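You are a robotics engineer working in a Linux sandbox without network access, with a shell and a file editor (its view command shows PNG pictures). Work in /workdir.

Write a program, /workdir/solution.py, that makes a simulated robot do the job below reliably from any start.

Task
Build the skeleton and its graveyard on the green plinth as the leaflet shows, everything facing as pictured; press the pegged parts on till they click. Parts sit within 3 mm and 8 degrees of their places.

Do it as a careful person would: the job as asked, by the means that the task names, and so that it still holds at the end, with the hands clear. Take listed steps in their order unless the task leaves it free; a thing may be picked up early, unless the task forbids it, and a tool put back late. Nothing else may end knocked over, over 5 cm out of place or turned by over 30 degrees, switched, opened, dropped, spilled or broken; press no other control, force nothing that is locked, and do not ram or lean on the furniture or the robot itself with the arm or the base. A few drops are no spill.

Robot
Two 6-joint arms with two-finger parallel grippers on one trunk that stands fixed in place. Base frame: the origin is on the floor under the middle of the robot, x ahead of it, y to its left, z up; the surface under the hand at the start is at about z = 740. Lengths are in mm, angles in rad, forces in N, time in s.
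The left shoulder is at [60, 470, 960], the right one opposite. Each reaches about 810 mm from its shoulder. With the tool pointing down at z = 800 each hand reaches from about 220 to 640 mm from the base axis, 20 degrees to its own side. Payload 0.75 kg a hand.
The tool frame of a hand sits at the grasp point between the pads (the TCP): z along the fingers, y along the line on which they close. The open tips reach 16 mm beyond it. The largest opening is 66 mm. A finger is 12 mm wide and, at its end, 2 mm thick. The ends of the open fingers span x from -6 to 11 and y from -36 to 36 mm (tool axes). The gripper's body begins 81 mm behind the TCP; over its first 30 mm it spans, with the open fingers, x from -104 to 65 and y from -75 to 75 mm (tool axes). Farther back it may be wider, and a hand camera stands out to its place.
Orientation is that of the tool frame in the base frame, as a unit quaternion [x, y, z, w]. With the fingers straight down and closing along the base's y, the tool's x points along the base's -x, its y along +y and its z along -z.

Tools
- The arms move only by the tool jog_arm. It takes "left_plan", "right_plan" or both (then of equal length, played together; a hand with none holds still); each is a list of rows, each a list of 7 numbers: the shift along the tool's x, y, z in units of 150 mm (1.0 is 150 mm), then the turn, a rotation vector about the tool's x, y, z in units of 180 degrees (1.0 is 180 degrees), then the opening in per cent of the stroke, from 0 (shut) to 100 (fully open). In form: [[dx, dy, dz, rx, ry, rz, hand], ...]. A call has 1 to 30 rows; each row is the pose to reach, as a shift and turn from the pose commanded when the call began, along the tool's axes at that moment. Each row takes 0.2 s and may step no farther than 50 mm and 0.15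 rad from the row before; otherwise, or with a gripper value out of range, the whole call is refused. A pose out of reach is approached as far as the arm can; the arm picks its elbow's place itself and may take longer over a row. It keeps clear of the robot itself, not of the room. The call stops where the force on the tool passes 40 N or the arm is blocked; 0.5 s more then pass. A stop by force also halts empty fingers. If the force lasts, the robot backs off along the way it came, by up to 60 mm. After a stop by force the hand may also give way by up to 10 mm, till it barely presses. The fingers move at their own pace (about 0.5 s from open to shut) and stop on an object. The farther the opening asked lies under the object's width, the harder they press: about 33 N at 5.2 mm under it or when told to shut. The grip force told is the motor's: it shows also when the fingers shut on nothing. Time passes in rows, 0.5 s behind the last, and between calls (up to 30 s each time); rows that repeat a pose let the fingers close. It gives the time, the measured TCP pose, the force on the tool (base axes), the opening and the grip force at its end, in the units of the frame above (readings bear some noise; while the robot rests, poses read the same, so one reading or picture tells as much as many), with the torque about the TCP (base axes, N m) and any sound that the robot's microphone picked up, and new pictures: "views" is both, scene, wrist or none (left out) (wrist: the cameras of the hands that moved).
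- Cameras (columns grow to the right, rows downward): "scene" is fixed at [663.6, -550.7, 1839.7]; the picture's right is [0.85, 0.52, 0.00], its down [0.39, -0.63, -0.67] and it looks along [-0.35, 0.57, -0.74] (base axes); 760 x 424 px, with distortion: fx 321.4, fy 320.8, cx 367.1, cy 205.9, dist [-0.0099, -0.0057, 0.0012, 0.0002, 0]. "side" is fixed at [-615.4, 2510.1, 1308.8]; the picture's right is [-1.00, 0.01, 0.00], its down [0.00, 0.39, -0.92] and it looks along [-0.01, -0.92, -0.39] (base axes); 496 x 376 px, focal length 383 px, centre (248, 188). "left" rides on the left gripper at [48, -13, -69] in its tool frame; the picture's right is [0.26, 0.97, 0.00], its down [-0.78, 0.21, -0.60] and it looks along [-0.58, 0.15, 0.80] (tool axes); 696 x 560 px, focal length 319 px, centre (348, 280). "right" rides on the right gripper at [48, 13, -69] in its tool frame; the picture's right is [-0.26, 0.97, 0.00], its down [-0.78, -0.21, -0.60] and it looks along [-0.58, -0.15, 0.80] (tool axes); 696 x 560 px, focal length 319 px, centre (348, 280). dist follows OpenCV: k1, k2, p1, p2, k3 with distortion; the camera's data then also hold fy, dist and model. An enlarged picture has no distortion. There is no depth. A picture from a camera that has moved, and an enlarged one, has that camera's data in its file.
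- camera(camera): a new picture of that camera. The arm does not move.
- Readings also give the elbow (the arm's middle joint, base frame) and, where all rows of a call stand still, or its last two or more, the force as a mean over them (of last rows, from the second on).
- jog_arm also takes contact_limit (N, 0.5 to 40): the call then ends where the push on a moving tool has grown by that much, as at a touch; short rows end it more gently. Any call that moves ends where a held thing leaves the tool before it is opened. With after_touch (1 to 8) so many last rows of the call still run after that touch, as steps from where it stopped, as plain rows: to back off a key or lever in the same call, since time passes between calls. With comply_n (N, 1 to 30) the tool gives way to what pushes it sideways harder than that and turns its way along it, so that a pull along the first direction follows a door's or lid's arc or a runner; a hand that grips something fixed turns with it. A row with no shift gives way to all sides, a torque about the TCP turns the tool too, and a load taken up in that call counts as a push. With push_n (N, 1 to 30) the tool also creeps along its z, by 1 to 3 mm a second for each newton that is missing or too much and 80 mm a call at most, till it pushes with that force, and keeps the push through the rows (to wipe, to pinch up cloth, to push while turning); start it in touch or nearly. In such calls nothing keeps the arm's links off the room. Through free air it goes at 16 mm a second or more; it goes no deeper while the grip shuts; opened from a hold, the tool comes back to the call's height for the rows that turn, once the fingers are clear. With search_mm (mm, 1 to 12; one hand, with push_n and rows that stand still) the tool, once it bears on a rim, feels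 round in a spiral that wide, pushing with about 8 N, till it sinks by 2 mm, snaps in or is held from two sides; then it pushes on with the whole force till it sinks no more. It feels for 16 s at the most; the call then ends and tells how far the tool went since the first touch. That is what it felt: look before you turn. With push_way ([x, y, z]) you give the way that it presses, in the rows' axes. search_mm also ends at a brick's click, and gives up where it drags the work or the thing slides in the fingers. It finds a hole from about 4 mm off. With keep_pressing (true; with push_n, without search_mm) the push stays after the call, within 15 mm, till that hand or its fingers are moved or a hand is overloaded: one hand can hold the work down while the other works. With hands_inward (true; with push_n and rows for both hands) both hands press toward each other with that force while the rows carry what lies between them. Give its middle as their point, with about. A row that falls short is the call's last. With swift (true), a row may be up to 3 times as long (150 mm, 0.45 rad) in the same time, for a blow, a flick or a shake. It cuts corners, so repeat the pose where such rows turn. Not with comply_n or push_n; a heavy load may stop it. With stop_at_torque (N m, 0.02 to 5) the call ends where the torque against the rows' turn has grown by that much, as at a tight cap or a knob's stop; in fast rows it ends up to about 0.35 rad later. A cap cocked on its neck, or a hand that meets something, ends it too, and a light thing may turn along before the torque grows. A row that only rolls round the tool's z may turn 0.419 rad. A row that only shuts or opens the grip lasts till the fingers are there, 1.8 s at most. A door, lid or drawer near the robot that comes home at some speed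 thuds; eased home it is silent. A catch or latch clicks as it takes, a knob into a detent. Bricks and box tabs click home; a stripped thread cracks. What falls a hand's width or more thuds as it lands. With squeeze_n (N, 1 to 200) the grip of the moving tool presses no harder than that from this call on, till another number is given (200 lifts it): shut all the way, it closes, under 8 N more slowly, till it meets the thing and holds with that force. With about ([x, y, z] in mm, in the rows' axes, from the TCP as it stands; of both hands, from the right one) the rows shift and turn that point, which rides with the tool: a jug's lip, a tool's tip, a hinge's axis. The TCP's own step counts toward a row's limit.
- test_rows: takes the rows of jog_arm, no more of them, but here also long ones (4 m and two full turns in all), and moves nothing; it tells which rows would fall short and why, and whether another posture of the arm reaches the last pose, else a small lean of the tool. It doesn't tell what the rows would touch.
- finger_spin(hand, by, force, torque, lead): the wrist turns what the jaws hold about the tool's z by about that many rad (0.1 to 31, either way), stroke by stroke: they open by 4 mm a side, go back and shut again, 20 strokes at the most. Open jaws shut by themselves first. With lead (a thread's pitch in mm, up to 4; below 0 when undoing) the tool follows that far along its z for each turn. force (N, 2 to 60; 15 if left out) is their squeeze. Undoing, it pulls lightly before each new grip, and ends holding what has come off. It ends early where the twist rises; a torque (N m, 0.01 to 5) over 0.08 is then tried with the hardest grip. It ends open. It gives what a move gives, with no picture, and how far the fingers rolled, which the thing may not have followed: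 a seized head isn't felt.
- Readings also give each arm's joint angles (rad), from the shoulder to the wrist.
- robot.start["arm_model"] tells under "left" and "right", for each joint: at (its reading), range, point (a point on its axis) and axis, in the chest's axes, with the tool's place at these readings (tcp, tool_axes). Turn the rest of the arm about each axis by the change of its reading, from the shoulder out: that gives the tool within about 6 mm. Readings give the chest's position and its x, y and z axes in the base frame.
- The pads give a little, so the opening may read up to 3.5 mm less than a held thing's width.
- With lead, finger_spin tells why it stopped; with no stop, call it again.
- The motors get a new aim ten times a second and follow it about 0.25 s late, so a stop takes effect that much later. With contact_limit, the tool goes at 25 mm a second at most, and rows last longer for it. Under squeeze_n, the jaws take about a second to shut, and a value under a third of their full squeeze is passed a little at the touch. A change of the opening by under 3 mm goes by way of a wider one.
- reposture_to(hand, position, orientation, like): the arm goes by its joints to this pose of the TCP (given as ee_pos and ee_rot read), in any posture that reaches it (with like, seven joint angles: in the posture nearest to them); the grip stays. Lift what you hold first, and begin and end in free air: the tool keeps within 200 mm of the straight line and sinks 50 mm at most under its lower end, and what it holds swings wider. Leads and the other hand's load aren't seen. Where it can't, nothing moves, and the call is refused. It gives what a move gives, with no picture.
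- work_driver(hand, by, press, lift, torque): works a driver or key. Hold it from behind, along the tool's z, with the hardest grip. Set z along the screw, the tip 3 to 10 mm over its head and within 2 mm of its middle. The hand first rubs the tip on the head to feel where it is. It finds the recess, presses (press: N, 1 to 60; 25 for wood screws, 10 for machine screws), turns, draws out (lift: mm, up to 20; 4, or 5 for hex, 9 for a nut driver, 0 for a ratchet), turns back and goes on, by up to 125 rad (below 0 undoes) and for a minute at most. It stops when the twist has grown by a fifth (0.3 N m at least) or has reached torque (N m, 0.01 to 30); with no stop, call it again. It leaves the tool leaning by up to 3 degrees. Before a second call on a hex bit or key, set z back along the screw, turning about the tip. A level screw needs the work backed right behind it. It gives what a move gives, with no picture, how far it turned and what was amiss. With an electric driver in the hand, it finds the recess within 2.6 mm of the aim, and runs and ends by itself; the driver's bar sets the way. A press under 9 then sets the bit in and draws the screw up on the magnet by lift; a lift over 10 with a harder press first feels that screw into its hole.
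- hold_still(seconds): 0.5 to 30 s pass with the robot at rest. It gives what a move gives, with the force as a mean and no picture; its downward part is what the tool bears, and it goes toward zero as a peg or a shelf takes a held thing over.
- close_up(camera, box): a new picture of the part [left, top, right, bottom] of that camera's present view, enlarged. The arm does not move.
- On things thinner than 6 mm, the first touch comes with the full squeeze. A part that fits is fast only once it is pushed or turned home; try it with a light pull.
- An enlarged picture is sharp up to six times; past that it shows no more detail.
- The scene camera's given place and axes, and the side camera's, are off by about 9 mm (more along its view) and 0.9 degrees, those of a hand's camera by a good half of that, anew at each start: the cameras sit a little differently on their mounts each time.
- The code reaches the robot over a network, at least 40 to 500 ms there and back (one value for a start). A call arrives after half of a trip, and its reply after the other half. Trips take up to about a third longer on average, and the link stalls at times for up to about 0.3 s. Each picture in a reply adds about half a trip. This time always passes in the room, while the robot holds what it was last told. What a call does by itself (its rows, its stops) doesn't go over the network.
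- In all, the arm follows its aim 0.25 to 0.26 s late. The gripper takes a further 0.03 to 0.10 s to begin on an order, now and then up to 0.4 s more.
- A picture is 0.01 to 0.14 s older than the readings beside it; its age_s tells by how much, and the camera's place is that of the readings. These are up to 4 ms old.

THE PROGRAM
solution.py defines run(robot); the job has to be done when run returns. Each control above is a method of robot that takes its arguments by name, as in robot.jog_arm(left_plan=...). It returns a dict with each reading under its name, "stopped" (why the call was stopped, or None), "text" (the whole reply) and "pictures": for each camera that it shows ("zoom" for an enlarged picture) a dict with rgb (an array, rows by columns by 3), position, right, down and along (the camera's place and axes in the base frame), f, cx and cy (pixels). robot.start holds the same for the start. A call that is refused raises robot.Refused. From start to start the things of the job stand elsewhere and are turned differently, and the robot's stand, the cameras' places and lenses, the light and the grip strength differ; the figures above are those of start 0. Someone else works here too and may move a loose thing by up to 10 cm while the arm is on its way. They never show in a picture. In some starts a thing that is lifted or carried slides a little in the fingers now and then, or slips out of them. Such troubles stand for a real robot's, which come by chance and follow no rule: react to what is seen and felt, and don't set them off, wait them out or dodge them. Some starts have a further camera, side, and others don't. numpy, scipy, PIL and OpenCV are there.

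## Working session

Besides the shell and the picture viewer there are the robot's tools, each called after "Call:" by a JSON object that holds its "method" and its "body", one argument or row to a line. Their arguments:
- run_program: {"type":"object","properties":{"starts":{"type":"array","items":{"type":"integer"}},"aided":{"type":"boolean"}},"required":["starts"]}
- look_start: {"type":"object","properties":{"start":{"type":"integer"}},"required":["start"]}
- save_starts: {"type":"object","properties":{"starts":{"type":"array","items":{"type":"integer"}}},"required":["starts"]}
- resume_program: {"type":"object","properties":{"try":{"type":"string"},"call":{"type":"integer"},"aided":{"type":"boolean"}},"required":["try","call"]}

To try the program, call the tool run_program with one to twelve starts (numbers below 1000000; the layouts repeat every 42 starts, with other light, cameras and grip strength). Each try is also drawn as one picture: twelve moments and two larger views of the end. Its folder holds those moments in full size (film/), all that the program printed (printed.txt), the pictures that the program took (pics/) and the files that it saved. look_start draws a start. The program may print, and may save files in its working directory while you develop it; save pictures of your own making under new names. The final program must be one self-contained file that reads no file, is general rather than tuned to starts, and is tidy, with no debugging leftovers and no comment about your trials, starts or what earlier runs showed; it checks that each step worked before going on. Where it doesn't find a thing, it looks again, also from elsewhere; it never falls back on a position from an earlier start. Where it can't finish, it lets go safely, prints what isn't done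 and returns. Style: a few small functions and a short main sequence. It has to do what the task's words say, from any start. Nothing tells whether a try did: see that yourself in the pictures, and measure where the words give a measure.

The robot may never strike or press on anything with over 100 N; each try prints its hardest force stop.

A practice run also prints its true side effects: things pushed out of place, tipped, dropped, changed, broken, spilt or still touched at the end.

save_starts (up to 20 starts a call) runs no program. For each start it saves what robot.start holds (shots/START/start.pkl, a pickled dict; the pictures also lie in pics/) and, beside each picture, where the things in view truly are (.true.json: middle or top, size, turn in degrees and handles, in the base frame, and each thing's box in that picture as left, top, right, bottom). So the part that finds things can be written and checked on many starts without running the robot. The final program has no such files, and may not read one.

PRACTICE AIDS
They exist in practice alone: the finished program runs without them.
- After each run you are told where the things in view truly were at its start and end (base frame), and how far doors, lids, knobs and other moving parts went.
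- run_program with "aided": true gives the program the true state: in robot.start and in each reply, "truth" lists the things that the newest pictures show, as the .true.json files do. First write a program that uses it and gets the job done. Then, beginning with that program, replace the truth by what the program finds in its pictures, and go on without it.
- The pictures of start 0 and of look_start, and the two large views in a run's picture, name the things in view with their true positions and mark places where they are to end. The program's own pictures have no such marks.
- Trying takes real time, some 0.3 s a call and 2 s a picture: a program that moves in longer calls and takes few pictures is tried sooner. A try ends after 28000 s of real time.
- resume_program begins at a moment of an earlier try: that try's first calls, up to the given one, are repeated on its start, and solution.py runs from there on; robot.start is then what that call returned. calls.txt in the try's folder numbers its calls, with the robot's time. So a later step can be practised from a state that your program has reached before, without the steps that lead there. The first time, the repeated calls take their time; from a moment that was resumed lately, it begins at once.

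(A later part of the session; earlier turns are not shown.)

```bash
cd /workdir; cat src/d_arm.py src/e_survey.py
```

```text
# ---------------------------------------------------------------- the arms

UPPER_ARM, FOREARM, HAND = 305.9, 300.0, 199.7
SHOULDER = {'left': np.array([60, 470, 960.0]), 'right': np.array([60, -470, 960.0])}
FLANGE = pose(X * HAND, Y * np.pi / 2)
STIFFNESS = np.array([43, 265, 227, 10.4, 37.1, 10.4]) * 1000  # N mm / rad
DEAD_BAND = rad([0.29, 0.78, 0.5, 0.15, 0.12, 0.35])
SAG = rad([0, -1.15, -0.58, 0, 0.1, 0])
LEAST_MOVE = np.array([0.6, 1.2, 1.5, 2, 1, 3]) / 1000
OPEN = 66.0
PAD = np.array([3, 0, 9.0])


def joint_frames(side, q):
    steps = zip((SHOULDER[side], 0 * X, UPPER_ARM * X, FOREARM * X, 0 * X, 0 * X), (Z, Y, Y, X, Y, X), q)
    T, frames = np.eye(4), []
    for shift, axis, angle in steps:
        T = T @ pose(shift, axis * angle)
        frames.append((T[:3, 3], T[:3, :3] @ axis))
    return frames, T @ FLANGE


def forward(side, q):
    return joint_frames(side, q)[1]


def joints(side, T):
    """The joint angles for a tool pose, elbow up; beyond reach, those of the stretched arm."""
    d = T[:3, 3] - HAND * T[:3, 2] - SHOULDER[side]
    span, waist, rise = norm(d), np.arctan2(d[1], d[0]), np.arctan2(d[2], norm(d[:2]))
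    up = rise + np.arccos(min(1, (span ** 2 + UPPER_ARM ** 2 - FOREARM ** 2) / (2 * span * UPPER_ARM)))
    fore = rise - np.arccos(min(1, (span ** 2 - UPPER_ARM ** 2 + FOREARM ** 2) / (2 * span * FOREARM)))
    M = (pose(turn=Y * fore) @ pose(turn=-Z * waist) @ T @ inv(FLANGE))[:3, :3]
    return np.array([waist, -up, up - fore, np.arctan2(M[1, 0], -M[2, 0]), np.arccos(np.clip(M[0, 0], -1, 1)),
                     np.arctan2(M[0, 1], M[0, 2])])


def stride(side, a, b, shift, turn):
    """How many steps of that size the tool needs between two postures."""
    poses = [forward(side, a + (b - a) * s) for s in np.linspace(0, 1, 2 if abs(b - a).max() < 0.2 else 9)]
    steps = np.array([twist(inv(P) @ Q) for P, Q in zip(poses, poses[1:])])
    return len(steps) * max(norm(steps[:, :3], axis=1).max() / shift, norm(steps[:, 3:], axis=1).max() / turn)


def eased(steps):
    """Shares of a way of so many steps that start and end gently."""
    share = np.cumsum([0.5] + [1.0] * int(np.ceil(steps - 1)) + [0.5, 0.25, 0.1])
    return share / share[-1]


class Filter:
    """A Kalman filter whose state starts at zero."""

    def __init__(self, spread):
        self.x, self.P = np.zeros(len(spread)), np.diag(np.square(spread))

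    def update(self, miss, noise, gate=40):
        """Corrects the state so that miss(state) gets small; refuses what does not fit the rest."""
        x = self.x
        for _ in range(3):
            r = miss(x)
            H = np.array([(miss(x + 1e-5 * e) - r) / 1e-5 for e in np.eye(len(x))]).T
            r = r + H @ (self.x - x)
            S = H @ self.P @ H.T + noise
            gain = self.P @ H.T @ inv(S)
            x = self.x - gain @ r
        self.surprise = r @ inv(S) @ r
        if self.surprise < gate:
            self.x, self.P = x, self.P - gain @ S @ gain.T
        return self.surprise < gate


class Calibration(Filter):
    """The joints' errors, the cameras' mounts, and the place of the plinth that serves as a gauge."""

    first = {'left': 0, 'right': 20}

    def __init__(self):
        self.forget()

    def forget(self):
        arm = np.r_[rad([2, 2, 2, 3, 3, 3]), rad([1, 0.5, 0.5, 0.7, 0.7, 0.3]), rad([0.7, 0.5]), [7] * 3, [0.008] * 3]
        super().__init__(np.r_[arm, arm, 0, 0, 0])

    def errors(self, side, q, x=None):
        """True joint angles less those read: offsets, errors of scale, and sag."""
        e = (self.x if x is None else x)[self.first[side]:]
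        middle = np.array([-0.8 * np.sign(SHOULDER[side][1]), -0.9, 1.2, 0, 1.3, 0])
        reach = np.cos(q[1]) + np.cos(q[1] + q[2]) - 1.5
        return e[:6] + e[6:12] * (q - middle) + np.r_[0, e[12:14] * reach, 0, 0, 0]

    def mount(self, side, x=None):
        e = (self.x if x is None else x)[self.first[side] + 14:]
        return pose(e[:3], e[3:6])

    def camera(self, side, q, nominal, x=None):
        return forward(side, q + self.errors(side, q, x)) @ self.mount(side, x) @ nominal

    def plinth(self, x=None):
        e = (self.x if x is None else x)[40:]
        return flat(e[0], e[1], TABLE, e[2])

    def expect_plinth(self, T):
        self.x[40:], self.P[40:, 40:] = (T[0, 3], T[1, 3], heading(T)), np.diag([40, 40, 0.2]) ** 2


def finger_solids(width):
    blade = np.array([[x, y, z] for z, xs, ys in ((16, (-2.0, 7.9), (0, 1.1)), (-38, (-22.7, 17.8), (5.85, 27.6)))
                      for x in xs for y in ys])
    root = np.r_[blade[4:], [[-29, 8, -58], [-29, 31, -58]], ring(11, 7, (20, -54))[:, [0, 2, 1]],
                 ring(11, 31, (20, -54))[:, [0, 2, 1]]]
    return [(V + Y * width / 2) * [1, s, 1] for V in (blade, root) for s in (1, -1)]


BODY = [box(169, 156, -160, -81, (-19.5, 0)), box(46, 70, -81, -52, (52, 0)), box(70, 70, -235, -160)]
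BODY_POINTS = np.r_[Shape(BODY, step=25).points, grid(72, 24) + [-19.5, 0, -81], [[52, 0, -52]]]
WAKE = Shape([box(169, 156, -230, -81, (-19.5, 0)), BODY[1]], step=500)
FINGER_POINTS = Shape(finger_solids(0)[::2], step=5).points


def finger_points(width):
    finger = FINGER_POINTS + Y * width / 2
    return np.r_[finger, finger * [1, -1, 1]]


def hand_points(width):
    """Points all over the fingers and the body of the hand, in the tool's frame."""
    return np.r_[finger_points(width), BODY_POINTS]


def hand(T, width):
    return Thing(Shape(finger_solids(width) + BODY, step=50), T)


def links(side, T):
    """Points round the upper arm, and round the forearm, at this tool pose."""
    frames = joint_frames(side, joints(side, T))[0]
    return [(np.linspace(frames[k][0], frames[k + 1][0], 8)[:, None] + box(64, 64, -32, 32)).reshape(-1, 3) for k in (1, 2)]


def slack(side, T):
    """How far the nearest joint stays from its limit at this tool pose."""
    q = joints(side, T)
    return min(q[2] - 0.35, q[1] + 1.95, 2 * (-0.15 - q[1]), 1.6 - abs(q[3]), q[4] - 0.25, 2.2 - q[4], 3.05 - abs(q[5]))


class Arm:
    """One arm with its hand and camera. To the part that it holds it is the base."""
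    stack = []

    def __init__(self, robot, side, table):
        self.robot, self.side, self.table, self.calibration = robot, side, table, table.calibration
        self.outward = np.sign(SHOULDER[side][1])
        self.home = flat(330, 400 * self.outward, 1030) @ DOWN
        self.read(robot.start)
        self.command, self.bias, self.band, self.unsure = self.q + SAG, SAG, DEAD_BAND, True
        self.opening, self.clicked = OPEN, False
        self.held = self.grasp = self.origin = self.goal = None
        self.nominal = inv(forward(side, self.q)) @ camera_pose(robot.start['pictures'][side])
        self.blank = View(robot.start['pictures'][side], None)

    def read(self, reply):
        T = pose(reply[self.side + '_ee_pos'])
        T[:3, :3] = Rotation.from_quat(reply[self.side + '_ee_rot']).as_matrix()
        self.reply, self.q = reply, joints(self.side, T)
        self.width, self.force = reply[self.side + '_width'], np.array(reply[self.side + '_contact_force'])

    @property
    def tool(self):
        """Where the tool truly is."""
        return self.truly(self.q)

    T = tool

    @property
    def points(self):
        """The hand and what it holds, in the tool's frame."""
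        points = hand_points(self.opening or self.width)
        return np.r_[points, apply(self.held.place, self.held.shape.some)] if self.held else points

    @property
    def emptied(self):
        """Whether the fingers have shut where there should be a part between them."""
        return self.held and self.width < self.grasp.width / 2 - 1

    @property
    def other(self):
        return self.table.arms[self is self.table.arms[0]]

    def limb(self, T):
        """Points on the arm, the hand and its load at this tool pose."""
        return np.concatenate([apply(T, self.points), *links(self.side, T)])

    def body(self, T):
        """The arm and the hand at this tool pose, as things."""
        return [hand(T, (self.opening or self.width) + 4), Thing(Shape(links(self.side, T), step=200), np.eye(4))]

    def truly(self, q):
        return forward(self.side, q + self.calibration.errors(self.side, q))

    def aim(self, T):
        """The joint readings at which the tool truly is at T."""
        q = joints(self.side, T)
        return q - self.calibration.errors(self.side, q - self.calibration.errors(self.side, q))

    def rows(self, commands):
        back, steps = inv(forward(self.side, self.command)), [np.zeros(6)]
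        for q in commands:
            step = twist(back @ forward(self.side, q))
            if norm(step[3:] - steps[-1][3:]) > np.pi:
                step[3:] -= 2 * np.pi * unit(step[3:])
            steps.append(step)
        return {self.side + '_plan': [[*(step / np.repeat([150, np.pi], 3)).tolist(), 100 * self.opening / OPEN]
                                      for step in steps[1:]]}

    def allows(self, path):
        """Whether the robot would let the arm go through these joint readings."""
        some = np.linspace(0, len(path) - 1, min(len(path), 30)).round().astype(int)
        text = self.robot.test_rows(**self.rows([path[i] + SAG for i in some]))['text']
        if 'would fall short' in text: log('   refused', text.split('(')[1][:70])  # DEV
        return 'would fall short' not in text

    def play(self, commands, **options):
        """Plays joint commands as rows."""
        commands = [a + (b - a) * s for a, b in zip([self.command] + commands, commands)
                    for s in np.linspace(0, 1, max(1, int(np.ceil(stride(self.side, a, b, 47, 0.14)))) + 1)[1:]]
        for k in range(0, len(commands), 30):
            self.read(self.robot.jog_arm(**self.rows(commands[k:k + 30]), **options))
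            self.command = commands[k:k + 30][-1]
            self.clicked |= 'snap' in self.reply['text']
            if 'heard' in self.reply['text']: log('    ', said(self.reply).split(']', 1)[-1])  # DEV
            if self.reply['stopped'] or 'out of reach' in self.reply['text']:
                log('STOP', self.reply['stopped'], self.q, self.force, said(self.reply))
                self.command, self.bias, self.unsure = self.q + (0 if self.reply['stopped'] else SAG), SAG, True
                raise Trouble(self.reply['stopped'] or 'the arm could not get there')
            if self.emptied:
                raise Trouble(f'the {self.held.name} slipped out')

    def settle(self):
        """After a stop the commanded pose is not known; this sets it anew, in free air."""
        T = forward(self.side, self.q + SAG)
        self.read(self.robot.reposture_to(hand=self.side, position=T[:3, 3].tolist(),
                                          orientation=Rotation.from_matrix(T[:3, :3]).as_quat().tolist()))
        self.command, self.bias, self.unsure = joints(self.side, T), SAG, False

    def follow(self, path, free=True):
        """Goes through joint readings, leading each moving joint by its friction; in free air it learns the sag."""
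        steps = np.diff([self.q, *path], axis=0)
        moving, lead, commands = abs(steps).sum(0) > LEAST_MOVE, np.zeros(6), []
        for q, step in zip(path, steps):
            lead = np.where(moving & (abs(step) > 1e-4), np.sign(step), lead)
            commands.append(q + self.bias + lead * self.band)
        self.play([np.where(moving, q, self.command) for q in commands + commands[-1:] * 2 + [path[-1] + self.bias]])
        if free:
            short = moving * (path[-1] - self.q)
            self.bias = (self.bias + 0.35 * short).clip(SAG - 0.025, SAG + 0.025)
            self.band = (self.band + 0.2 * short * lead).clip(0.7 * DEAD_BAND, 1.3 * DEAD_BAND)
            if abs(path[-1] - self.q).max() > 0.05:
                log('HELD BACK', path[-1] - self.q, said(self.reply))
                raise Trouble('something held the arm back')

    def levers(self, point):
        """How a point in the hand moves with each joint."""
        return np.transpose([np.cross(axis, point - origin) for origin, axis in joint_frames(self.side, self.q)[0]])

    def nudge(self, point, shift, which, free=True):
        """Shifts a point in the hand a little by as few joints as will do, since each sticks and slips."""
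        step = np.zeros(6)
        step[which] = np.linalg.solve(self.levers(point)[:len(which), which], shift[:len(which)])
        self.follow([self.q + step * s for s in eased(norm(shift) / 2.5)[:-1]] + [self.q + step], free)

    def ramp(self, command):
        self.play([self.command + (command - self.command) * s for s in (0.3, 0.55, 0.75, 0.9, 1, 1)])

    def push(self, point, force):
        """Leads the springy joints by as much as exerts that force at the point."""
        lead = force @ self.levers(point) / STIFFNESS
        self.ramp(self.q + self.bias + lead + self.band * np.tanh(2 * lead / self.band))

    def line(self, start, end, pace):
        """Joint readings on the straight way between two tool poses."""
        turn = twist(inv(start) @ end)[3:]
        shift = end[:3, 3] - start[:3, 3]
        steps = eased(max(norm(shift) / pace, norm(turn) / min(0.1, pace / 100)))
        return [self.aim(pose(shift * s) @ start @ pose(turn=turn * s)) for s in steps]

    def move(self, T, within=None, pace=30.0, at=PAD, free=True):
        """Goes straight to T, and corrects till the point at (in the tool's frame) is within so many mm."""
        self.follow(self.line(self.tool, T, pace), free)
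        for _ in range(4):
            if within and norm(apply(self.tool, at) - apply(T, at)) > within:
                self.follow([self.aim(T)])

    def above(self, T, floor):
        """T raised till the hand and its load are above the floor, and drawn in as far as the reach asks."""
        T = raised(T, max(0, floor - apply(T, self.points)[:, 2].min()))
        while joints(self.side, T)[2] < 0.4:
            T = pose(2 * unit((SHOULDER[self.side] - T[:3, 3] + HAND * T[:3, 2]) * [1, 1, 0])) @ T
        return T

    def routes(self, T):
        """Joint readings that go up, across clear of all things, and down to T, clear of the other arm; the lowest first."""
        start, things, other = self.tool, self.table.others(self.held) + self.table.leaflets, self.other.body(self.other.tool)
        berth = min(25, gap(self.limb(start), other) - 3, gap(self.limb(T), other) - 3)
        for floor in TABLE + np.arange(110, 350, 20):
            up, over = self.above(start, floor), self.above(T, floor)
            a, b = self.aim(up), self.aim(over)
            across = [a + (b - a) * s for s in eased(stride(self.side, a, b, 40, 0.12))]
            swept = np.concatenate([apply(self.truly(q), self.points) for q in across])
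            if swept[:, 2].min() > TABLE + 95 and gap(swept, things, 16) > 15:
                rise, sink = (self.line(P, Q, 25) if abs(P - Q).max() > 0.1 else [] for P, Q in ((start, up), (over, T)))
                if gap(np.concatenate([self.limb(self.truly(q)) for q in rise + across + sink]), other) > max(5, berth):
                    yield rise + across + sink

    def way(self, T, margin=0):
        """A route to T that the robot allows, with a margin toward itself, if there is one."""
        end = self.aim(pose(-(X + Z) * margin) @ T)
        return next((route for route in islice(self.routes(T), 0, 5, 2) if self.allows(route + [end])), None)

    def travel(self, T):
        if self.unsure:
            self.follow(self.line(self.tool, self.above(self.tool, TABLE + 120), 20), free=False)
            self.settle()
        path = self.way(T)
        if not path:
            raise Trouble('there is no free way for the arm')
        self.follow(path)

    def grip(self, opening, **options):
        self.opening = opening
        self.play([self.command] * 3, **options)

    def listen(self):
        """Takes in what has been heard since the last move."""
        self.play([self.command])

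    @property
    def sight(self):
        """The camera's present view, without a picture."""
        view = copy(self.blank)
        view.camera = self.calibration.camera(self.side, self.q, self.nominal)
        return view

    def look(self, box=None):
        if box is None:
            picture = self.robot.camera(camera=self.side)['pictures'][self.side]
        else:
            picture = self.robot.close_up(camera=self.side, box=[int(b) for b in box])['pictures']['zoom']
        return self.view(picture)

    def view(self, picture):
        q = joints(self.side, camera_pose(picture) @ inv(self.nominal))
        view = View(picture, self.calibration.camera(self.side, q, self.nominal))
        view.q = q
        view.free[view.mask(finger_solids(self.width), inv(self.calibration.mount(self.side) @ self.nominal), 4)] = 0
        return view


# ---------------------------------------------------------------- learning the arms' errors

FREE = (15, 15, 15, 0.1, 0.1, 0.1)


def measure_mount(arm, pictures):
    """Finds how the camera sits on the hand from the outline of the fingers, which alone stay dark in all the pictures."""
    blades = Shape(finger_solids(arm.width)[:2], step=1)
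    blades.sharp[:] = False
    blades.sides[blades.points[:, 2] < -24] = 0
    view = View(dict(pictures[0], rgb=np.max([picture['rgb'] for picture in pictures], axis=0)), arm.nominal)
    fit = search(view, blades, [np.eye(4)], 26, (6, 6, 6, 0.008, 0.008, 0.008), axes=(X, Y, Z), keep=20, blur=7)[0]
    log('mount', arm.side, fit.score, twist(fit.T))
    if fit.score < 0.7:
        raise Trouble(f'the {arm.side} camera does not make out the fingers')
    noise = inv(fit.information + np.eye(6) * 1e-6) + np.diag([0.1] * 3 + [0.001] * 3) ** 2
    arm.calibration.update(lambda x: twist(arm.calibration.mount(arm.side, x) @ fit.T), noise, gate=np.inf)


def learn_from_plinth(arm, view, fit):
    seen, cal = inv(view.camera) @ fit.T, arm.calibration
    lever = np.eye(6)
    lever[:3, 3:] = np.cross(np.eye(3), inv(seen)[:3, 3])
    noise = inv(fit.information + np.eye(6) * 1e-6) + lever @ np.diag([0.6] * 3 + [0.002] * 3) ** 2 @ lever.T
    ok = cal.update(lambda x: twist(inv(cal.camera(arm.side, view.q, arm.nominal, x) @ seen) @ cal.plinth(x)), noise)
    view.camera = cal.camera(arm.side, view.q, arm.nominal)
    fit.T = view.camera @ seen
    return ok


def tool_looking_at(arm, target, distance, way, roll, row=-0.45):
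    """A tool pose whose camera sees the target above the fingers, along that way."""
    ray = unit(apply(arm.nominal, [0, row, 1]) - arm.nominal[:3, 3])
    R = swing(-Z, way) @ pose(turn=Z * roll) @ DOWN @ swing(ray, Z)
    return pose(target - R[:3, :3] @ (ray * distance + arm.nominal[:3, 3])) @ R


def slanted(azimuth, slope):
    return np.array([np.cos(azimuth) * np.sin(slope), np.sin(azimuth) * np.sin(slope), -np.cos(slope)])


def aloft(T, floor):
    """Whether all of the hand is above the floor, before the leaflet and off the robot's deck."""
    x, y, z = apply(T, hand_points(OPEN)).T
    return z.min() > floor and (x - 0.55 * (z - TABLE)).max() < 555 and T[0, 3] > 215 and x.min() > 120


def viewpoints(arm, target, distances, slopes, floor):
    """All tried tool poses within reach that look at the target and stay above the floor."""
    away = np.arctan2(*(target - SHOULDER[arm.side])[1::-1])
    poses = [tool_looking_at(arm, target, d, slanted(away + a, s), away + r) for d in distances for s in rad(slopes)
             for a in rad(np.arange(0, 360, 30)) for r in rad(np.arange(-120, 121, 40))]
    return [T for T in poses if slack(arm.side, T) > 0.15 and aloft(T, floor)]


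def frame(view, points, margin=12.0):
    """A box of the picture that holds the points."""
    pixels, size = view.pixel(points), np.array(view.free.shape[::-1])
    half = min(1, max(1 / 6, ((np.ptp(pixels, axis=0) + 2 * margin) / size).max())) * size / 2
    middle = np.clip((pixels.min(0) + pixels.max(0)) / 2, half, size - half)
    return np.r_[middle - half, middle + half]


def close_look(arm, points, margin=12.0):
    return arm.look(frame(arm.sight, points, margin))


def gauge(arm, guesses, radius, view):
    """Learns from the plinth as it shows in the view; tells whether it was found."""
    guesses = [pose(s * (T[:3, 3] - view.camera[:3, 3])) @ T for T in guesses for s in (0, -0.06, 0.06, -0.12, 0.12)]
    fit = search(view, PLINTH, guesses, radius, FREE, keep=12, blur=6)[0]
    if fit.score > 0.6 and not arm.calibration.P[40:].any():
        arm.calibration.expect_plinth(fit.T)
    ok = fit.score > 0.6 and learn_from_plinth(arm, view, fit)
    log('gauge', arm.side, fit.score, ok, getattr(arm.calibration, 'surprise', 0), twist(fit.T) * D)
    return ok


def calibrate(arm, around):
    """Learns the arm's errors from looking at the plinth in postures that differ as much as they can."""
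    cal, been, good = arm.calibration, [], 0
    poses = viewpoints(arm, np.r_[around, TABLE + 20], (250, 330, 430), (10, 25, 40, 55), 870)
    postures = np.array([joints(arm.side, T) for T in poses])
    while good < 7 and len(been) < 14:
        if good:
            merit = norm((postures[:, None] - been) * [3, 2, 1.5, 1.5, 1.5, 0.5], axis=2).min(1)
        else:
            merit = np.array([T[2, 3] / 100 - 4 * T[2, 2] for T in poses]) - abs(postures[:, 5])
        arm.travel(poses.pop(merit.argmax()))
        been, postures = been + [arm.q], np.delete(postures, merit.argmax(), axis=0)
        if good:
            guesses = [cal.plinth() @ pose(turn=Z * a) for a in rad([-4, 0, 4])]
            good += gauge(arm, guesses, 30, close_look(arm, apply(cal.plinth(), PLINTH.corners), 30))
        else:
            view = arm.look()
            good += gauge(arm, Part('plinth').turned(flat(*(green_patch(view)[1] or around), TABLE)), 45, view)
    if good < 6:
        raise Trouble(f'the {arm.side} camera does not make out the plinth')
```

```bash
cd /workdir; cat src/f_plan.py src/g_find.py
```

```text
# ---------------------------------------------------------------- choosing arm, grasp and place

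ACROSS, ALONG, ROUND = (0, 180), (90, 270), range(0, 360, 15)


def pinch(point, ways, width, cost=0, slope=0):
    """Poses of the pads round a point of a part, for each way to close (0: along y), with the width there and a cost."""
    return [(pose(point, Y * rad(slope)) @ pose(turn=Z * rad(way)) @ DOWN, width, cost) for way in ways]


GRIPS = dict(
    plinth=pinch((0, 19, 40), ACROSS, 46),
    fence=pinch((0, 0, 24), ACROSS, 6),
    cross=pinch((0, 0, 45), ACROSS, 8),
    gravestone=pinch((0, 0, 38), ACROSS, 8),
    candle=pinch((0, 0, 24), ROUND, 12),
    pumpkin=pinch((0, 0, 14), ROUND[::3], 33),
    raven=pinch((-1, 0, 17), ACROSS, 15),
    pelvis=pinch((0, 0, 13), ACROSS, 18) + pinch((0, 0, 17), ALONG, 52, 2),
    leg=pinch((1, 0, 10.3), ACROSS, 8),
    arm=pinch((1, 0, 10.3), ACROSS, 8),
    backbone=pinch((0, 0, 22), ROUND, 20),
    ribcage=pinch((0, 0, 29), ACROSS, 33) + pinch((0, 0, 52), ACROSS + ALONG, 8, 4),
    skull=pinch((0, 0, 39), ALONG, 39) + pinch((0, 0, 39), ACROSS, 49, 1),
    hat=pinch((0, 0, 18), ROUND, 26))
SPARE_GRIPS = dict(  # for parts that have fallen over or stand in a tight place
    fence=pinch((0, 0, 2.5), ALONG, 48, 3) + pinch((0, 0, -5.5), ALONG, 23.4, 2) + pinch((0, 0, 2.5), ACROSS, 6, 2),
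    cross=pinch((0, 0, 19), ALONG, 10.7, 2) + pinch((0, 0, 19), ACROSS, 8, 2),
    gravestone=pinch((0, 0, 12), ALONG, 38, 2) + pinch((0, 0, 12), ACROSS, 8, 2),
    candle=pinch((0, 0, 0), ROUND, 12, 2),
    pumpkin=pinch((0, 0, 10), ROUND[1::3], 33, 3) + pinch((0, 0, 10), ROUND[2::3], 33, 3),
    raven=pinch((-6.9, 0, 28.9), (0, 25, 50, 130, 155, 180, 205, 230, 310, 335), 11, 4) + pinch((0, 0, 3), ROUND, 16, 3),
    pelvis=pinch((0, 0, 7), ACROSS, 18, 2) + [grip for x in (18.4, -18.4) for grip in
                                              pinch((x, 0, 21), ACROSS, 9.5, 4) + pinch((x, 0, 25), (50, 130, 230, 310), 11, 6)],
    leg=pinch((38.6, 0, -15), ACROSS + ALONG, 7.3, 2, -7) + pinch((21, 0, 7.6), ACROSS + ALONG, 8, 2, 84),
    arm=pinch((15, 0, -16), ACROSS + ALONG, 7, 2, -6) + pinch((31, 0, -25), ACROSS + ALONG, 6.3, 2, 72),
    backbone=pinch((0, 0, 3.6), ROUND, 20, 2),
    ribcage=pinch((0, 0, 20), ALONG, 45.6, 2) + pinch((0, 0, 5), ROUND, 19, 3),
    skull=pinch((0, 0, 40), (30, 150, 210, 330), 47, 3) + pinch((0, 0, 40), (60, 120, 240, 300), 42, 3),
    hat=pinch((0, 0, 1.2), ROUND, 37.6, 3))
TOPS = dict(plinth=(13, TOMB), tray=(12,), rack=(40,))  # the heights at which the large things can bear a fallen part
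DECK = Thing(Shape([box(400, 1400, -100, 100)], step=500), flat(-32, 0, TABLE))
NEIGHBOURS = Shape([box(600, 600, 0, 85)], step=500)  # room kept for what stands beside the mat
LEAFLETS = Shape([np.r_[rim(500, width, -100, (195 + back, 0)), rim(225, width, 400, (332 + back, 0))]  # and for what leans behind it
                  for width, back in ((640, 8), (2000, 46))], step=500)

Grasp = namedtuple('Grasp', 'T width opening cost')  # T is the tool's pose in the part's frame
Hold = namedtuple('Hold', 'cost arm grasp T')  # an arm that can hold a part at the pose T


def tilted(grips, tilts):
    return [Grasp(P @ pose(turn=Y * tilt) @ pose(-PAD), width, min(OPEN, width + 13), cost)
            for P, width, cost in grips for tilt in rad(tilts)]


def seat_grasps(part):
    """The grasps with which the part can be put in its seat."""
    return tilted(GRIPS[part.name], range(-45, 46, 5))


def table_grasps(part):
    """The grasps from whichever side of the part is up, no deeper than what it rests on lets the fingers go."""
    floor, found = part.corners[:, 2].min(), []
    for grip in GRIPS[part.name] + SPARE_GRIPS.get(part.name, []):
        shut = hand(np.eye(4), grip[1] + 3)
        for grasp in tilted([grip], range(0, 360, 5)):
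            T = part.T @ grasp.T
            lift = max(0, floor + 1.5 - apply(T, finger_points(grasp.opening))[:, 2].min()) if T[2, 2] < -0.65 else np.inf
            if lift < 8:
                T = inv(part.T) @ pose(lift * (Z - T[2, 1] * T[:3, 1]) / (1 - T[2, 1] ** 2)) @ T
                if gap(apply(inv(T), part.shape.some), [shut], 2) > 0:
                    found.append(grasp._replace(T=T, cost=grasp.cost + lift / 2))
    return found


def strain(arm, T):
    """A cost that grows as the hand leans, and toward the limits of the arm's reach."""
    left = slack(arm.side, T) if T[2, 2] < -0.45 else 0
    return np.inf if left < 0.02 else 12 * max(0, 0.3 - left) + 80 * max(0, 0.08 - left) + 3.6 * np.arccos(min(1, -T[2, 2]))


def approach(T, opening):
    """Points on the fingers as they come in to the tool pose T, and on the body of the hand there."""
    return np.concatenate([apply(T @ pose(-Z * back), finger_points(opening)) for back in (0, 20, 45)]), apply(T, BODY_POINTS)


def room(points, things):
    """How far the points stay from the things and the table."""
    return min(points[:, 2].min() - TABLE, gap(points, things, 12))


def elbow_room(T, things):
    """How far the things stay from the body of the hand at the tool pose T, and on its way there."""
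    return gap(np.concatenate([apply(thing.T, thing.shape.some) for thing in things]), [Thing(WAKE, T)])


class Table:
    """The things on the table, and the two arms that work there."""

    def __init__(self, robot):
        self.calibration, self.views, self.mat, self.leaflets, self.neighbours = Calibration(), [], None, [], []
        self.arms, self.things = [Arm(robot, side, self) for side in SHOULDER], []
        self.lost, self.ferried, self.tried, self.shunned, self.setbacks = [], [], [], [], 0

    def lay_out(self, mat):
        low, high = self.mat = mat
        self.leaflets = [Thing(LEAFLETS, flat(high[0], (low[1] + high[1]) / 2, TABLE))]
        self.neighbours = [Thing(NEIGHBOURS, flat(low[0] + 300, y, TABLE)) for y in (low[1] - 355, high[1] + 360)]

    def named(self, name):
        return [thing for thing in self.things if thing.name == name]

    def others(self, *parts):
        return [thing for thing in self.things if thing not in parts]

    def borne_by(self, part):
        """The part and all that sits on it."""
        return [thing for thing in self.things if part in thing.stack]

    def floor(self, points, part):
        """The height of what the part would lie on under each of the points."""
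        heights = np.full(len(points), TABLE)
        for thing in self.others(part):
            for top in TOPS.get(thing.name, ()):
                under = points * [1, 1, 0] + Z * (TABLE + top - 3)
                heights[thing.shape.distance(apply(inv(thing.T), under)) < -2.5] = TABLE + top
        return heights

    def crowding(self, arm, T, opening, things):
        """A cost that grows as the hand, on its way to T, comes near to anything."""
        fingers, body = approach(T, opening)
        least = min(room(fingers, things), room(body, things) - 5, elbow_room(T, things) - 4,
                    gap(apply(forward(arm.side, arm.aim(T) + SAG), hand_points(opening)) + Z * 22, [DECK]) - 12)
        risk = (5 - gap(body, self.neighbours + self.leaflets, 5)) / 3 + (5 - gap(fingers, self.leaflets, 5)) / 6
        return np.inf if least < 1 else max(0, 7 - least) ** 2 / 8 + risk + 4 * sum(apart(T, old, 100) < 25 for old in self.shunned)

    def plan(self, part, grasps, goals, limit=np.inf):
        """The cheapest arm, grasp and goal for taking the part to one of the goals (pose, cost); None if there is none."""
        self.park(*self.arms)
        things, queue, numbers, refused = self.others(*self.borne_by(part)), [], count(), 0
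        for arm, grasp in product(self.arms, grasps):
            heappush(queue, (grasp.cost + strain(arm, part.T @ grasp.T), next(numbers), 0, arm, grasp, None))
        while queue and queue[0][0] < limit and refused < 25:
            cost, _, stage, arm, grasp, goal = heappop(queue)
            if stage == 0:
                cost += self.crowding(arm, part.T @ grasp.T, grasp.opening, things)
                later = [(cost + more + strain(arm, T @ grasp.T), T) for T, more in goals if cost + more < limit]
            elif stage == 1:
                later = [(cost + self.crowding(arm, goal @ grasp.T, min(OPEN, grasp.width + 8), things), goal)]
            elif arm.way(part.T @ grasp.T, margin=5) and arm.way(goal @ grasp.T, margin=5):
                log('  plan', part.name, arm.side, 'cost', cost, 'lean', *[np.degrees(np.arccos(min(1, -(T @ grasp.T)[2, 2]))) for T in (part.T, goal)], 'w', grasp.width, 'from', part.T[:2, 3], 'goal', twist(goal) * D)
                return arm, grasp, goal
            else:
                later, refused = [], refused + 1
            for cost, goal in later:
                heappush(queue, (cost, next(numbers), stage + 1, arm, grasp, goal))

    def holds(self, part, grasps, poses):
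        """All ways to hold the part at one of the poses."""
        for arm, grasp, T in product(self.arms, grasps, poses):
            cost = grasp.cost + strain(arm, T @ grasp.T)
            cost += self.crowding(arm, T @ grasp.T, grasp.opening, self.others(part)) if cost < np.inf else 0
            if cost < np.inf:
                yield Hold(cost, arm, grasp, T)

    def meeting(self, part, giver, taker):
        """A pose of the part in the air at which both holds are easy, each hand on its own side; None if there is none."""
        a, b = giver.grasp.T[:3, 2], taker.grasp.T[:3, 2]
        side, up, level = unit(b - a) * giver.arm.outward, -unit(a + b), np.eye(4)
        level[:3, :3] = np.cross(side, up), side, up
        ranked, things = [], [*self.others(part), *self.leaflets, *self.neighbours, DECK]
        for x, y, z, yaw, pitch in product((350, 440), (0, 160, -160), (150, 210, 290), rad([0, 30, -30]), rad([0, -25, -50])):
            T = flat(x, y, TABLE + z, yaw) @ pose(turn=Y * pitch) @ level @ pose(-part.shape.middle)
            tools = [(giver.arm, T @ giver.grasp.T), (taker.arm, T @ taker.grasp.T), (taker.arm, T @ taker.grasp.T @ pose(-Z * 65))]
            ranked.append((min(0.4, *[slack(arm.side, tool) for arm, tool in tools]) - z / 2000, T, tools))
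        for merit, T, tools in sorted(ranked, key=FIRST, reverse=True)[:40]:
            points = np.concatenate([apply(tool, hand_points(OPEN)) for _, tool in tools])
            if merit > 0.02 and room(points - Z * 25, things) > 11 and gap(points, things) > 25:
                return T

    def plan_handover(self, part, givers, goals):
        """One of the givers' holds, one of the other hand that takes the part to a goal, and where the two meet; or None."""
        takers, pairs = list(self.holds(part, seat_grasps(part), goals)), []
        for giver in givers:
            facing = [(giver.grasp.T[:3, 2] @ taker.grasp.T[:3, 2], taker) for taker in takers if taker.arm is not giver.arm]
            pairs += sorted([(giver.cost + taker.cost + 8 * cosine, giver, taker) for cosine, taker in facing if -0.8 < cosine < -0.15],
                            key=FIRST)[:10]
        for _, giver, taker in sorted(pairs, key=FIRST):
            fingers, body = approach(taker.grasp.T, taker.grasp.opening)
            giving = [hand(giver.grasp.T, giver.grasp.opening)]
            T = self.meeting(part, giver, taker) if gap(fingers, giving) > 4 and gap(body, giving) > 20 else None
            if T is not None and all(hold.arm.way(P @ hold.grasp.T, margin=5) for hold in (giver, taker) for P in (hold.T, T)):
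                log('  handover', part.name, giver.arm.side, giver.cost, taker.cost, 'w', giver.grasp.width, 'angle', np.degrees(np.arccos(giver.grasp.T[:3, 2] @ taker.grasp.T[:3, 2])), 'at', apply(T, part.shape.middle))
                return giver, taker, T

    def spots(self, part, attitude, reserved=(), near=None):
        """Goals in that attitude on free places of the mat, with a cost for being cramped, hard to reach or far away."""
        (low, high), laid = self.mat, part.shape.laid(attitude, Z * TABLE)
        radius = norm(apply(laid, part.shape.corners)[:, :2], axis=1).max()
        places = np.mgrid[low[0] + radius:high[0] - radius:12, low[1] + radius:high[1] - radius:12].reshape(2, -1).T
        free = np.min([thing.shape.distance(apply(inv(thing.T), np.c_[places, np.full(len(places), TABLE + z)]))
                       for thing in [*self.others(part), *reserved] for z in (8, 30)], axis=0) - radius
        reach = cdist(places, [shoulder[:2] for shoulder in SHOULDER.values()]).min(1)
        cost = ((40 - free).clip(0) + (reach - 560).clip(0) + (275 - places[:, 0]).clip(0)) / 8
        cost, goals = np.where(free < 10, np.inf, cost + norm(places - (near or part.T[:2, 3]), axis=1) / 150), []
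        while len(goals) < 100 and cost.min() < np.inf:
            best = places[cost.argmin()]
            goals += [(flat(*best, 0, yaw) @ laid, cost.min()) for yaw in rad(np.arange(0, 360, 45))]
            cost[norm(places - best, axis=1) < 40] = np.inf
        return goals

    def free_goal(self, arm):
        """The best free place for what the arm holds, in the attitude in which it was picked up."""
        def cost(spot):
            T = spot[0] @ inv(arm.held.place)
            return spot[1] + strain(arm, T) + self.crowding(arm, T, arm.grasp.opening, self.others(arm.held))
        return min([(arm.origin, 5), *self.spots(arm.held, arm.origin)], key=cost)[0]

    def park(self, *arms):
        """Takes the hands aside, first one that has a free way."""
        away = [arm for arm in arms if norm(arm.tool[:3, 3] - arm.home[:3, 3]) > 50]
        for arm in sorted(away, key=lambda arm: len(away) > 1 and not arm.way(arm.home)):
            arm.travel(arm.home)


# ---------------------------------------------------------------- finding things

STANDING, TUMBLED = (4, 4, 2, 0.015, 0.015, 0.1), (4, 4, 4, 0.1, 0.1, 0.1)  # how far a pose may be from its guess
BLACK = ('fence', 'raven', 'hat')


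def channels(view):
    return np.moveaxis(cv2.GaussianBlur(view.image, (0, 0), 1.5), 2, 0)


def green_patch(view):
    """The area and the middle of the largest green patch on the table that could be the plinth."""
    r, g, b = channels(view)
    labels = cv2.connectedComponents(np.uint8((g > 1.02 * r) & (g > 1.12 * b) & (g > 0.3) & (view.free > 0)))[1]
    patches = [(0, None)]
    for k in np.argsort(-np.bincount(labels.ravel())[1:])[:4] + 1:
        hull = cv2.convexHull(view.ground(np.argwhere(labels == k)[::5, ::-1], TABLE + 13)[:, :2].astype('f'))
        (x, y), sides, _ = cv2.minAreaRect(hull)
        if max(sides) < 260 and min(sides) > 70 and x < 680:
            patches.append((cv2.contourArea(hull), (x, y)))
    return max(patches, key=FIRST)


def blue_mat(views):
    """The least and the greatest x and y of the mat."""
    points = []
    for view in views:
        r, g, b = channels(view)
        blue = cv2.morphologyEx(np.uint8((b > 1.08 * r) & (g > 1.05 * r) & (b > 0.3) & (view.free > 0)), cv2.MORPH_OPEN, np.ones((7, 7)))
        ground = view.ground(np.argwhere(blue)[::7, ::-1], TABLE)
        points.append(ground[norm(ground - view.camera[:3, 3], axis=1) < 600, :2])
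    cells, hits = np.unique(np.concatenate(points) // 5, axis=0, return_counts=True)
    if (hits > 2).sum() < 1000:
        raise Trouble('the mat is not to be seen')
    return np.percentile(cells[hits > 2] * 5 + 2.5, [0.5, 99.5], axis=0)


def lookouts(arm, roll=0.0):
    """Tool poses from which the arm's camera sees its half of the table."""
    poses = []
    for x, y in ((250, 370), (250, 100), (470, 100), (470, 370)):
        target = np.array([x, y * arm.outward, TABLE])
        away = np.arctan2(*(target - SHOULDER[arm.side])[1::-1])
        tries = (tool_looking_at(arm, target, 400, slanted(away, slope), roll, -0.5) for slope in rad([0, 10, 20, 30]))
        poses += [T for T in tries if slack(arm.side, T) > 0.15][:1]
    return poses


def tour(table, near, roll=0.0):
    """Takes the hands from lookout to lookout, the nearest first, and gives each arm with its view."""
    stops = [(arm, T) for arm in table.arms for T in lookouts(arm, roll)]
    for arm, T in stops if near is None else sorted(stops, key=lambda stop: norm(stop[1][:2, 3] - near)):
        table.park(arm.other)
        arm.opening = 0 if arm.held else OPEN
        arm.travel(T)
        yield arm, arm.look()


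def unchanged(table, view):
    """The pixels that look as they did at the start from about the same place."""
    old, near = min(table.views, key=lambda old: norm(old.camera[:3, 3] - view.camera[:3, 3])), np.ones((7, 7))
    source = old.pixel(view.ground(np.indices(view.free.shape)[::-1].reshape(2, -1).T, TABLE + 10)).reshape(*view.free.shape, 2)
    before = old.at(old.image, source)
    change = np.maximum(view.image - cv2.dilate(before, near), cv2.erode(before, near) - view.image).max(2)
    return cv2.erode(np.uint8(change < 0.04) * old.at(old.free, source), near) > 0


def traced(view, things, width):
    """The pixels near the edges of the things."""
    mask = np.zeros_like(view.free)
    for thing in things:
        for u, v in outline(view, thing.shape, thing.T, [other for other in things if other is not thing])[1].clip(-99, 9999):
            cv2.circle(mask, (round(u), round(v)), width, 1, -1)
    return mask > 0


def sights(table, view, known, seen):
    """Places on and near the mat, other than those seen, where something shows outside the known pixels; the most striking first."""
    dx, dy = (cv2.Sobel(view.image, -1, i, 1 - i, scale=1 / 8) for i in (1, 0))
    weight = cv2.erode(view.free, np.ones((5, 5))) * ~known / ((dx * dx + dy * dy).sum(2) + 0.03 ** 2)
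    xx, xy, yy = (cv2.GaussianBlur(weight * products.sum(2), (0, 0), 9) for products in (dx * dx, dx * dy, dy * dy))
    corners = (xx + yy) / 2 - np.hypot((xx - yy) / 2, xy)
    peaks = np.argwhere((corners == cv2.dilate(corners, np.ones((21, 21)))) & (corners > 0.07))
    places = view.ground(peaks[np.argsort(-corners[tuple(peaks.T)]), ::-1], TABLE + 18)
    inside = ((places[:, :2] > table.mat[0] - [50, 130]) & (places[:, :2] < table.mat[1] + [90, 130])).all(1)
    printed = (places[:, 0] > table.mat[1, 0] + 35) & (abs(places[:, 1] - table.mat[:, 1].mean()) < 215)
    for place in places[inside & ~printed & (unit(view.camera[:3, 3] - places)[:, 2] > 0.8)]:
        if all(norm(place - other) > 18 for other in seen):
            seen.append(place)
            yield place


def has_colour(view, part, T):
    """Whether the colour that shows where the part is taken to be could be its own."""
    pixels = view.image[view.covered([Thing(part.shape, T)]) & (view.free > 0)]
    r, g, b = np.median(pixels, axis=0) if len(pixels) else (0, 0, 1)
    if part.name in BLACK:
        return r < 0.72 and b < 1.15 * r
    return r > 0.5 and b < 1.08 * r and g < 1.04 * r and (r > 1.2 * g and r > 1.6 * b) == (part.name == 'pumpkin')


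def recognise(table, view, part, guesses, radius, by_colour=False):
    """The best fit of the part near any of the guessed poses, facing any way."""
    others, spread = table.others(part), STANDING if all(map(upright, guesses)) else TUMBLED
    fits = search(view, part.shape, guesses, radius, spread, others, keep=6 + len(guesses) // 80, blur=5)
    fits = [fit for fit in fits if not by_colour or has_colour(view, part, fit.T)] or [Fit(guesses[0])]
    if fits[0].score > 0.4 and part.name not in ALIKE:
        fits = [refine(view, part.shape, fits[0].T @ pose(turn=Z * a), spread, others, (4, 3, 3)) for a in rad(np.arange(0, 360, 45))]
    return max(fits, key=lambda fit: fit.evidence)


def track(view, shape, T, radius, spread, others, axes=(X, Y)):
    """The best fit right at the pose T, where the shape is thought to be, or within the radius."""
    guesses = [T @ pose(turn=Z * a) for a in rad([-4, 0, 4])]
    fits = [search(view, shape, guesses, reach, spread, others, axes, keep, 5)[0] for reach, keep in ((radius, 5), (3, 1))]
    return max(fits, key=lambda fit: fit.evidence)


def lowered(view, T, drop):
    """T moved along the line of sight, where a picture tells least, so that it sinks by about so much."""
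    ray = 0.025 * (T[:3, 3] - view.camera[:3, 3])
    return pose(-drop * ray * ray[2] / (1 + ray[2] ** 2)) @ T


def rested(table, view, thing, T):
    """The pose T, as found in the view, with the thing at rest on what lies under it."""
    def height(T):
        points = apply(T, shape.corners)
        return (points[:, 2] - table.floor(points, thing)).min()

    shape = thing.shape
    for down in shape.undersides[shape.undersides @ -T[2, :3] > 0.99][:1]:
        T = T @ pose(shape.middle) @ swing(down, -T[2, :3]) @ pose(-shape.middle)
    T = lowered(view, T, height(T))
    return raised(T, -height(T))


def find_standing(table, parts):
    """Finds the parts that stand about, from enlarged pictures of whatever is not known."""
    best = {part: Fit(None) for part in parts}
    for roll, enough in ((0, 0.58), (0.8, 0.5), (-0.8, 0.45)):
        seen = []
        for arm, view in tour(table, None, roll):
            for place in sights(table, view, view.covered(table.things, 4), seen):
                if gap(place[None], [part for part in parts if part not in best]) > 15:
                    zoom = close_look(arm, place + box(120, 120, 0, 0), 0)
                    fits = {part: recognise(table, zoom, part, part.turned(flat(*place[:2], TABLE)), 32, by_colour=True) for part in best}
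                    part = max(fits, key=lambda part: fits[part].evidence)
                    log('  sight', place[:2], *[f'{p.name[:3]} {f.score:.2f}/{f.evidence:.0f}' for p, f in fits.items() if f.length])
                    if fits[part].length > 2.5 * part.shape.radius:
                        best[part] = max(best[part], fits[part], key=lambda fit: fit.evidence)
                for part in [part for part in best if best[part].score > enough]:
                    part.put(level(best.pop(part).T))
                    table.things.append(part)
                    log('found', part.name, twist(part.T) * D)
                if not best:
                    return
    raise Missing(*best)


def fallen_poses(table, view, part, place):
    """The poses in which a lost part may show at that place."""
    spot = view.ground(view.pixel(place), table.floor(place[None], part)[0] + 8)[0] - Z * 8
    resting = [T for rest in part.rests() for T in part.turned(part.shape.laid(rest, spot))]
    return resting + [base.T @ seat for seat, base in part.seats]


def find_again(table, part):
    """Finds a part that has been dropped, knocked or moved: in a seat, or at rest in any attitude."""
    table.things, near, best, seen_in = table.others(part), part.middle, Fit(None), None
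    large = [thing for thing in table.things if thing.name in TOPS]
    haunts = [part] + [Thing(part.shape, base.T @ seat) for seat, base in part.seats]
    for roll in (0, 0.8, -0.8):
        for arm, view in tour(table, near[:2], roll):
            known = unchanged(table, view) | traced(view, large, 5) | view.covered(table.others(*large), 4)
            for place in islice(sights(table, view, known & ~view.covered(haunts, 8), []), 7):
                zoom = close_look(arm, place + box(140, 140, 0, 0), 0)
                zoom.free[traced(zoom, table.things, round(4 * zoom.f / view.f))] = 0
                fit = recognise(table, zoom, part, fallen_poses(table, zoom, part, place), 36, by_colour=True)
                log('  sight', place[:2], fit.score, fit.length / part.shape.radius, fit.evidence, -fit.T[2, :3])
                arm.robot.note('fit', name=part.name, T=fit.T)  # DEV
                if fit.length > 3 * part.shape.radius and fit.evidence > best.evidence:
                    best, seen_in = fit, zoom
                if best.score > 0.7:
                    break
            if best.score > 0.58:
                break
        if best.score > 0.46:
            seats = [(seat, base) for seat, base in part.seats if any(apart(T, best.T, 40) < 9 for T in part.alike(base.T @ seat))]
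            part.put(*seats[-1] if seats else [rested(table, seen_in, part, best.T)])
            log('found again', part.name, part.base, part.middle, -part.T[2, :3])
            return table.things.append(part)
    raise Missing(part)


def find_large(table, base, views):
    """Finds the plinth, the tray or the rack, with all that sits on it, in the first view that shows it well."""
    shape, best = joined(table.borne_by(base), base.T), Fit(None)
    for view in views:
        middle = view.ground(view.centre - [0, 0.4 * view.f], TABLE)[0]
        fit = search(view, shape, base.turned(pose(middle)), 200, (6, 6, 4, 0.02, 0.02, 0.1), keep=6, blur=4)[0]
        best = max(best, fit, key=lambda fit: (fit.score > 0.5, fit.evidence))
        if best.score > 0.66 and best.length > 6 * shape.radius:
            break
    log('found', base.name, best.score, best.length / shape.radius, twist(best.T) * D if best.score else '')
    if best.score < 0.5:
        raise Lost(base)
    base.put(level(best.T))


def survey(table):
    """Learns the arms' errors and where all the parts are."""
    table.calibration.forget()
    shots = [(arm, view.picture) for arm, view in tour(table, None)]
    for arm in table.arms:
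        measure_mount(arm, [picture for eye, picture in shots if eye is arm])
    around = max((green_patch(arm.view(picture)) for arm, picture in shots), key=FIRST)[1]
    if not around:
        raise Trouble('not found: plinth')
    for arm in table.arms[::-1]:
        table.park(arm.other)
        calibrate(arm, around)
    table.views = [arm.view(picture) for arm, picture in shots]
    table.lay_out(blue_mat(table.views))
    table.things = [Part('plinth', table.calibration.plinth())]
    arm.robot.note('cal', x=arm.calibration.x, P=arm.calibration.P)  # DEV
    for name, members in PACKED.items():
        holder = Part(name, np.eye(4))
        table.things += [holder] + [Part(member, place, holder) for member, place in members]
        find_large(table, holder, chain(table.views, (view for _, view in tour(table, None, 0.8))))
    find_standing(table, [Part(name) for name in PEGGED])
    return True
```

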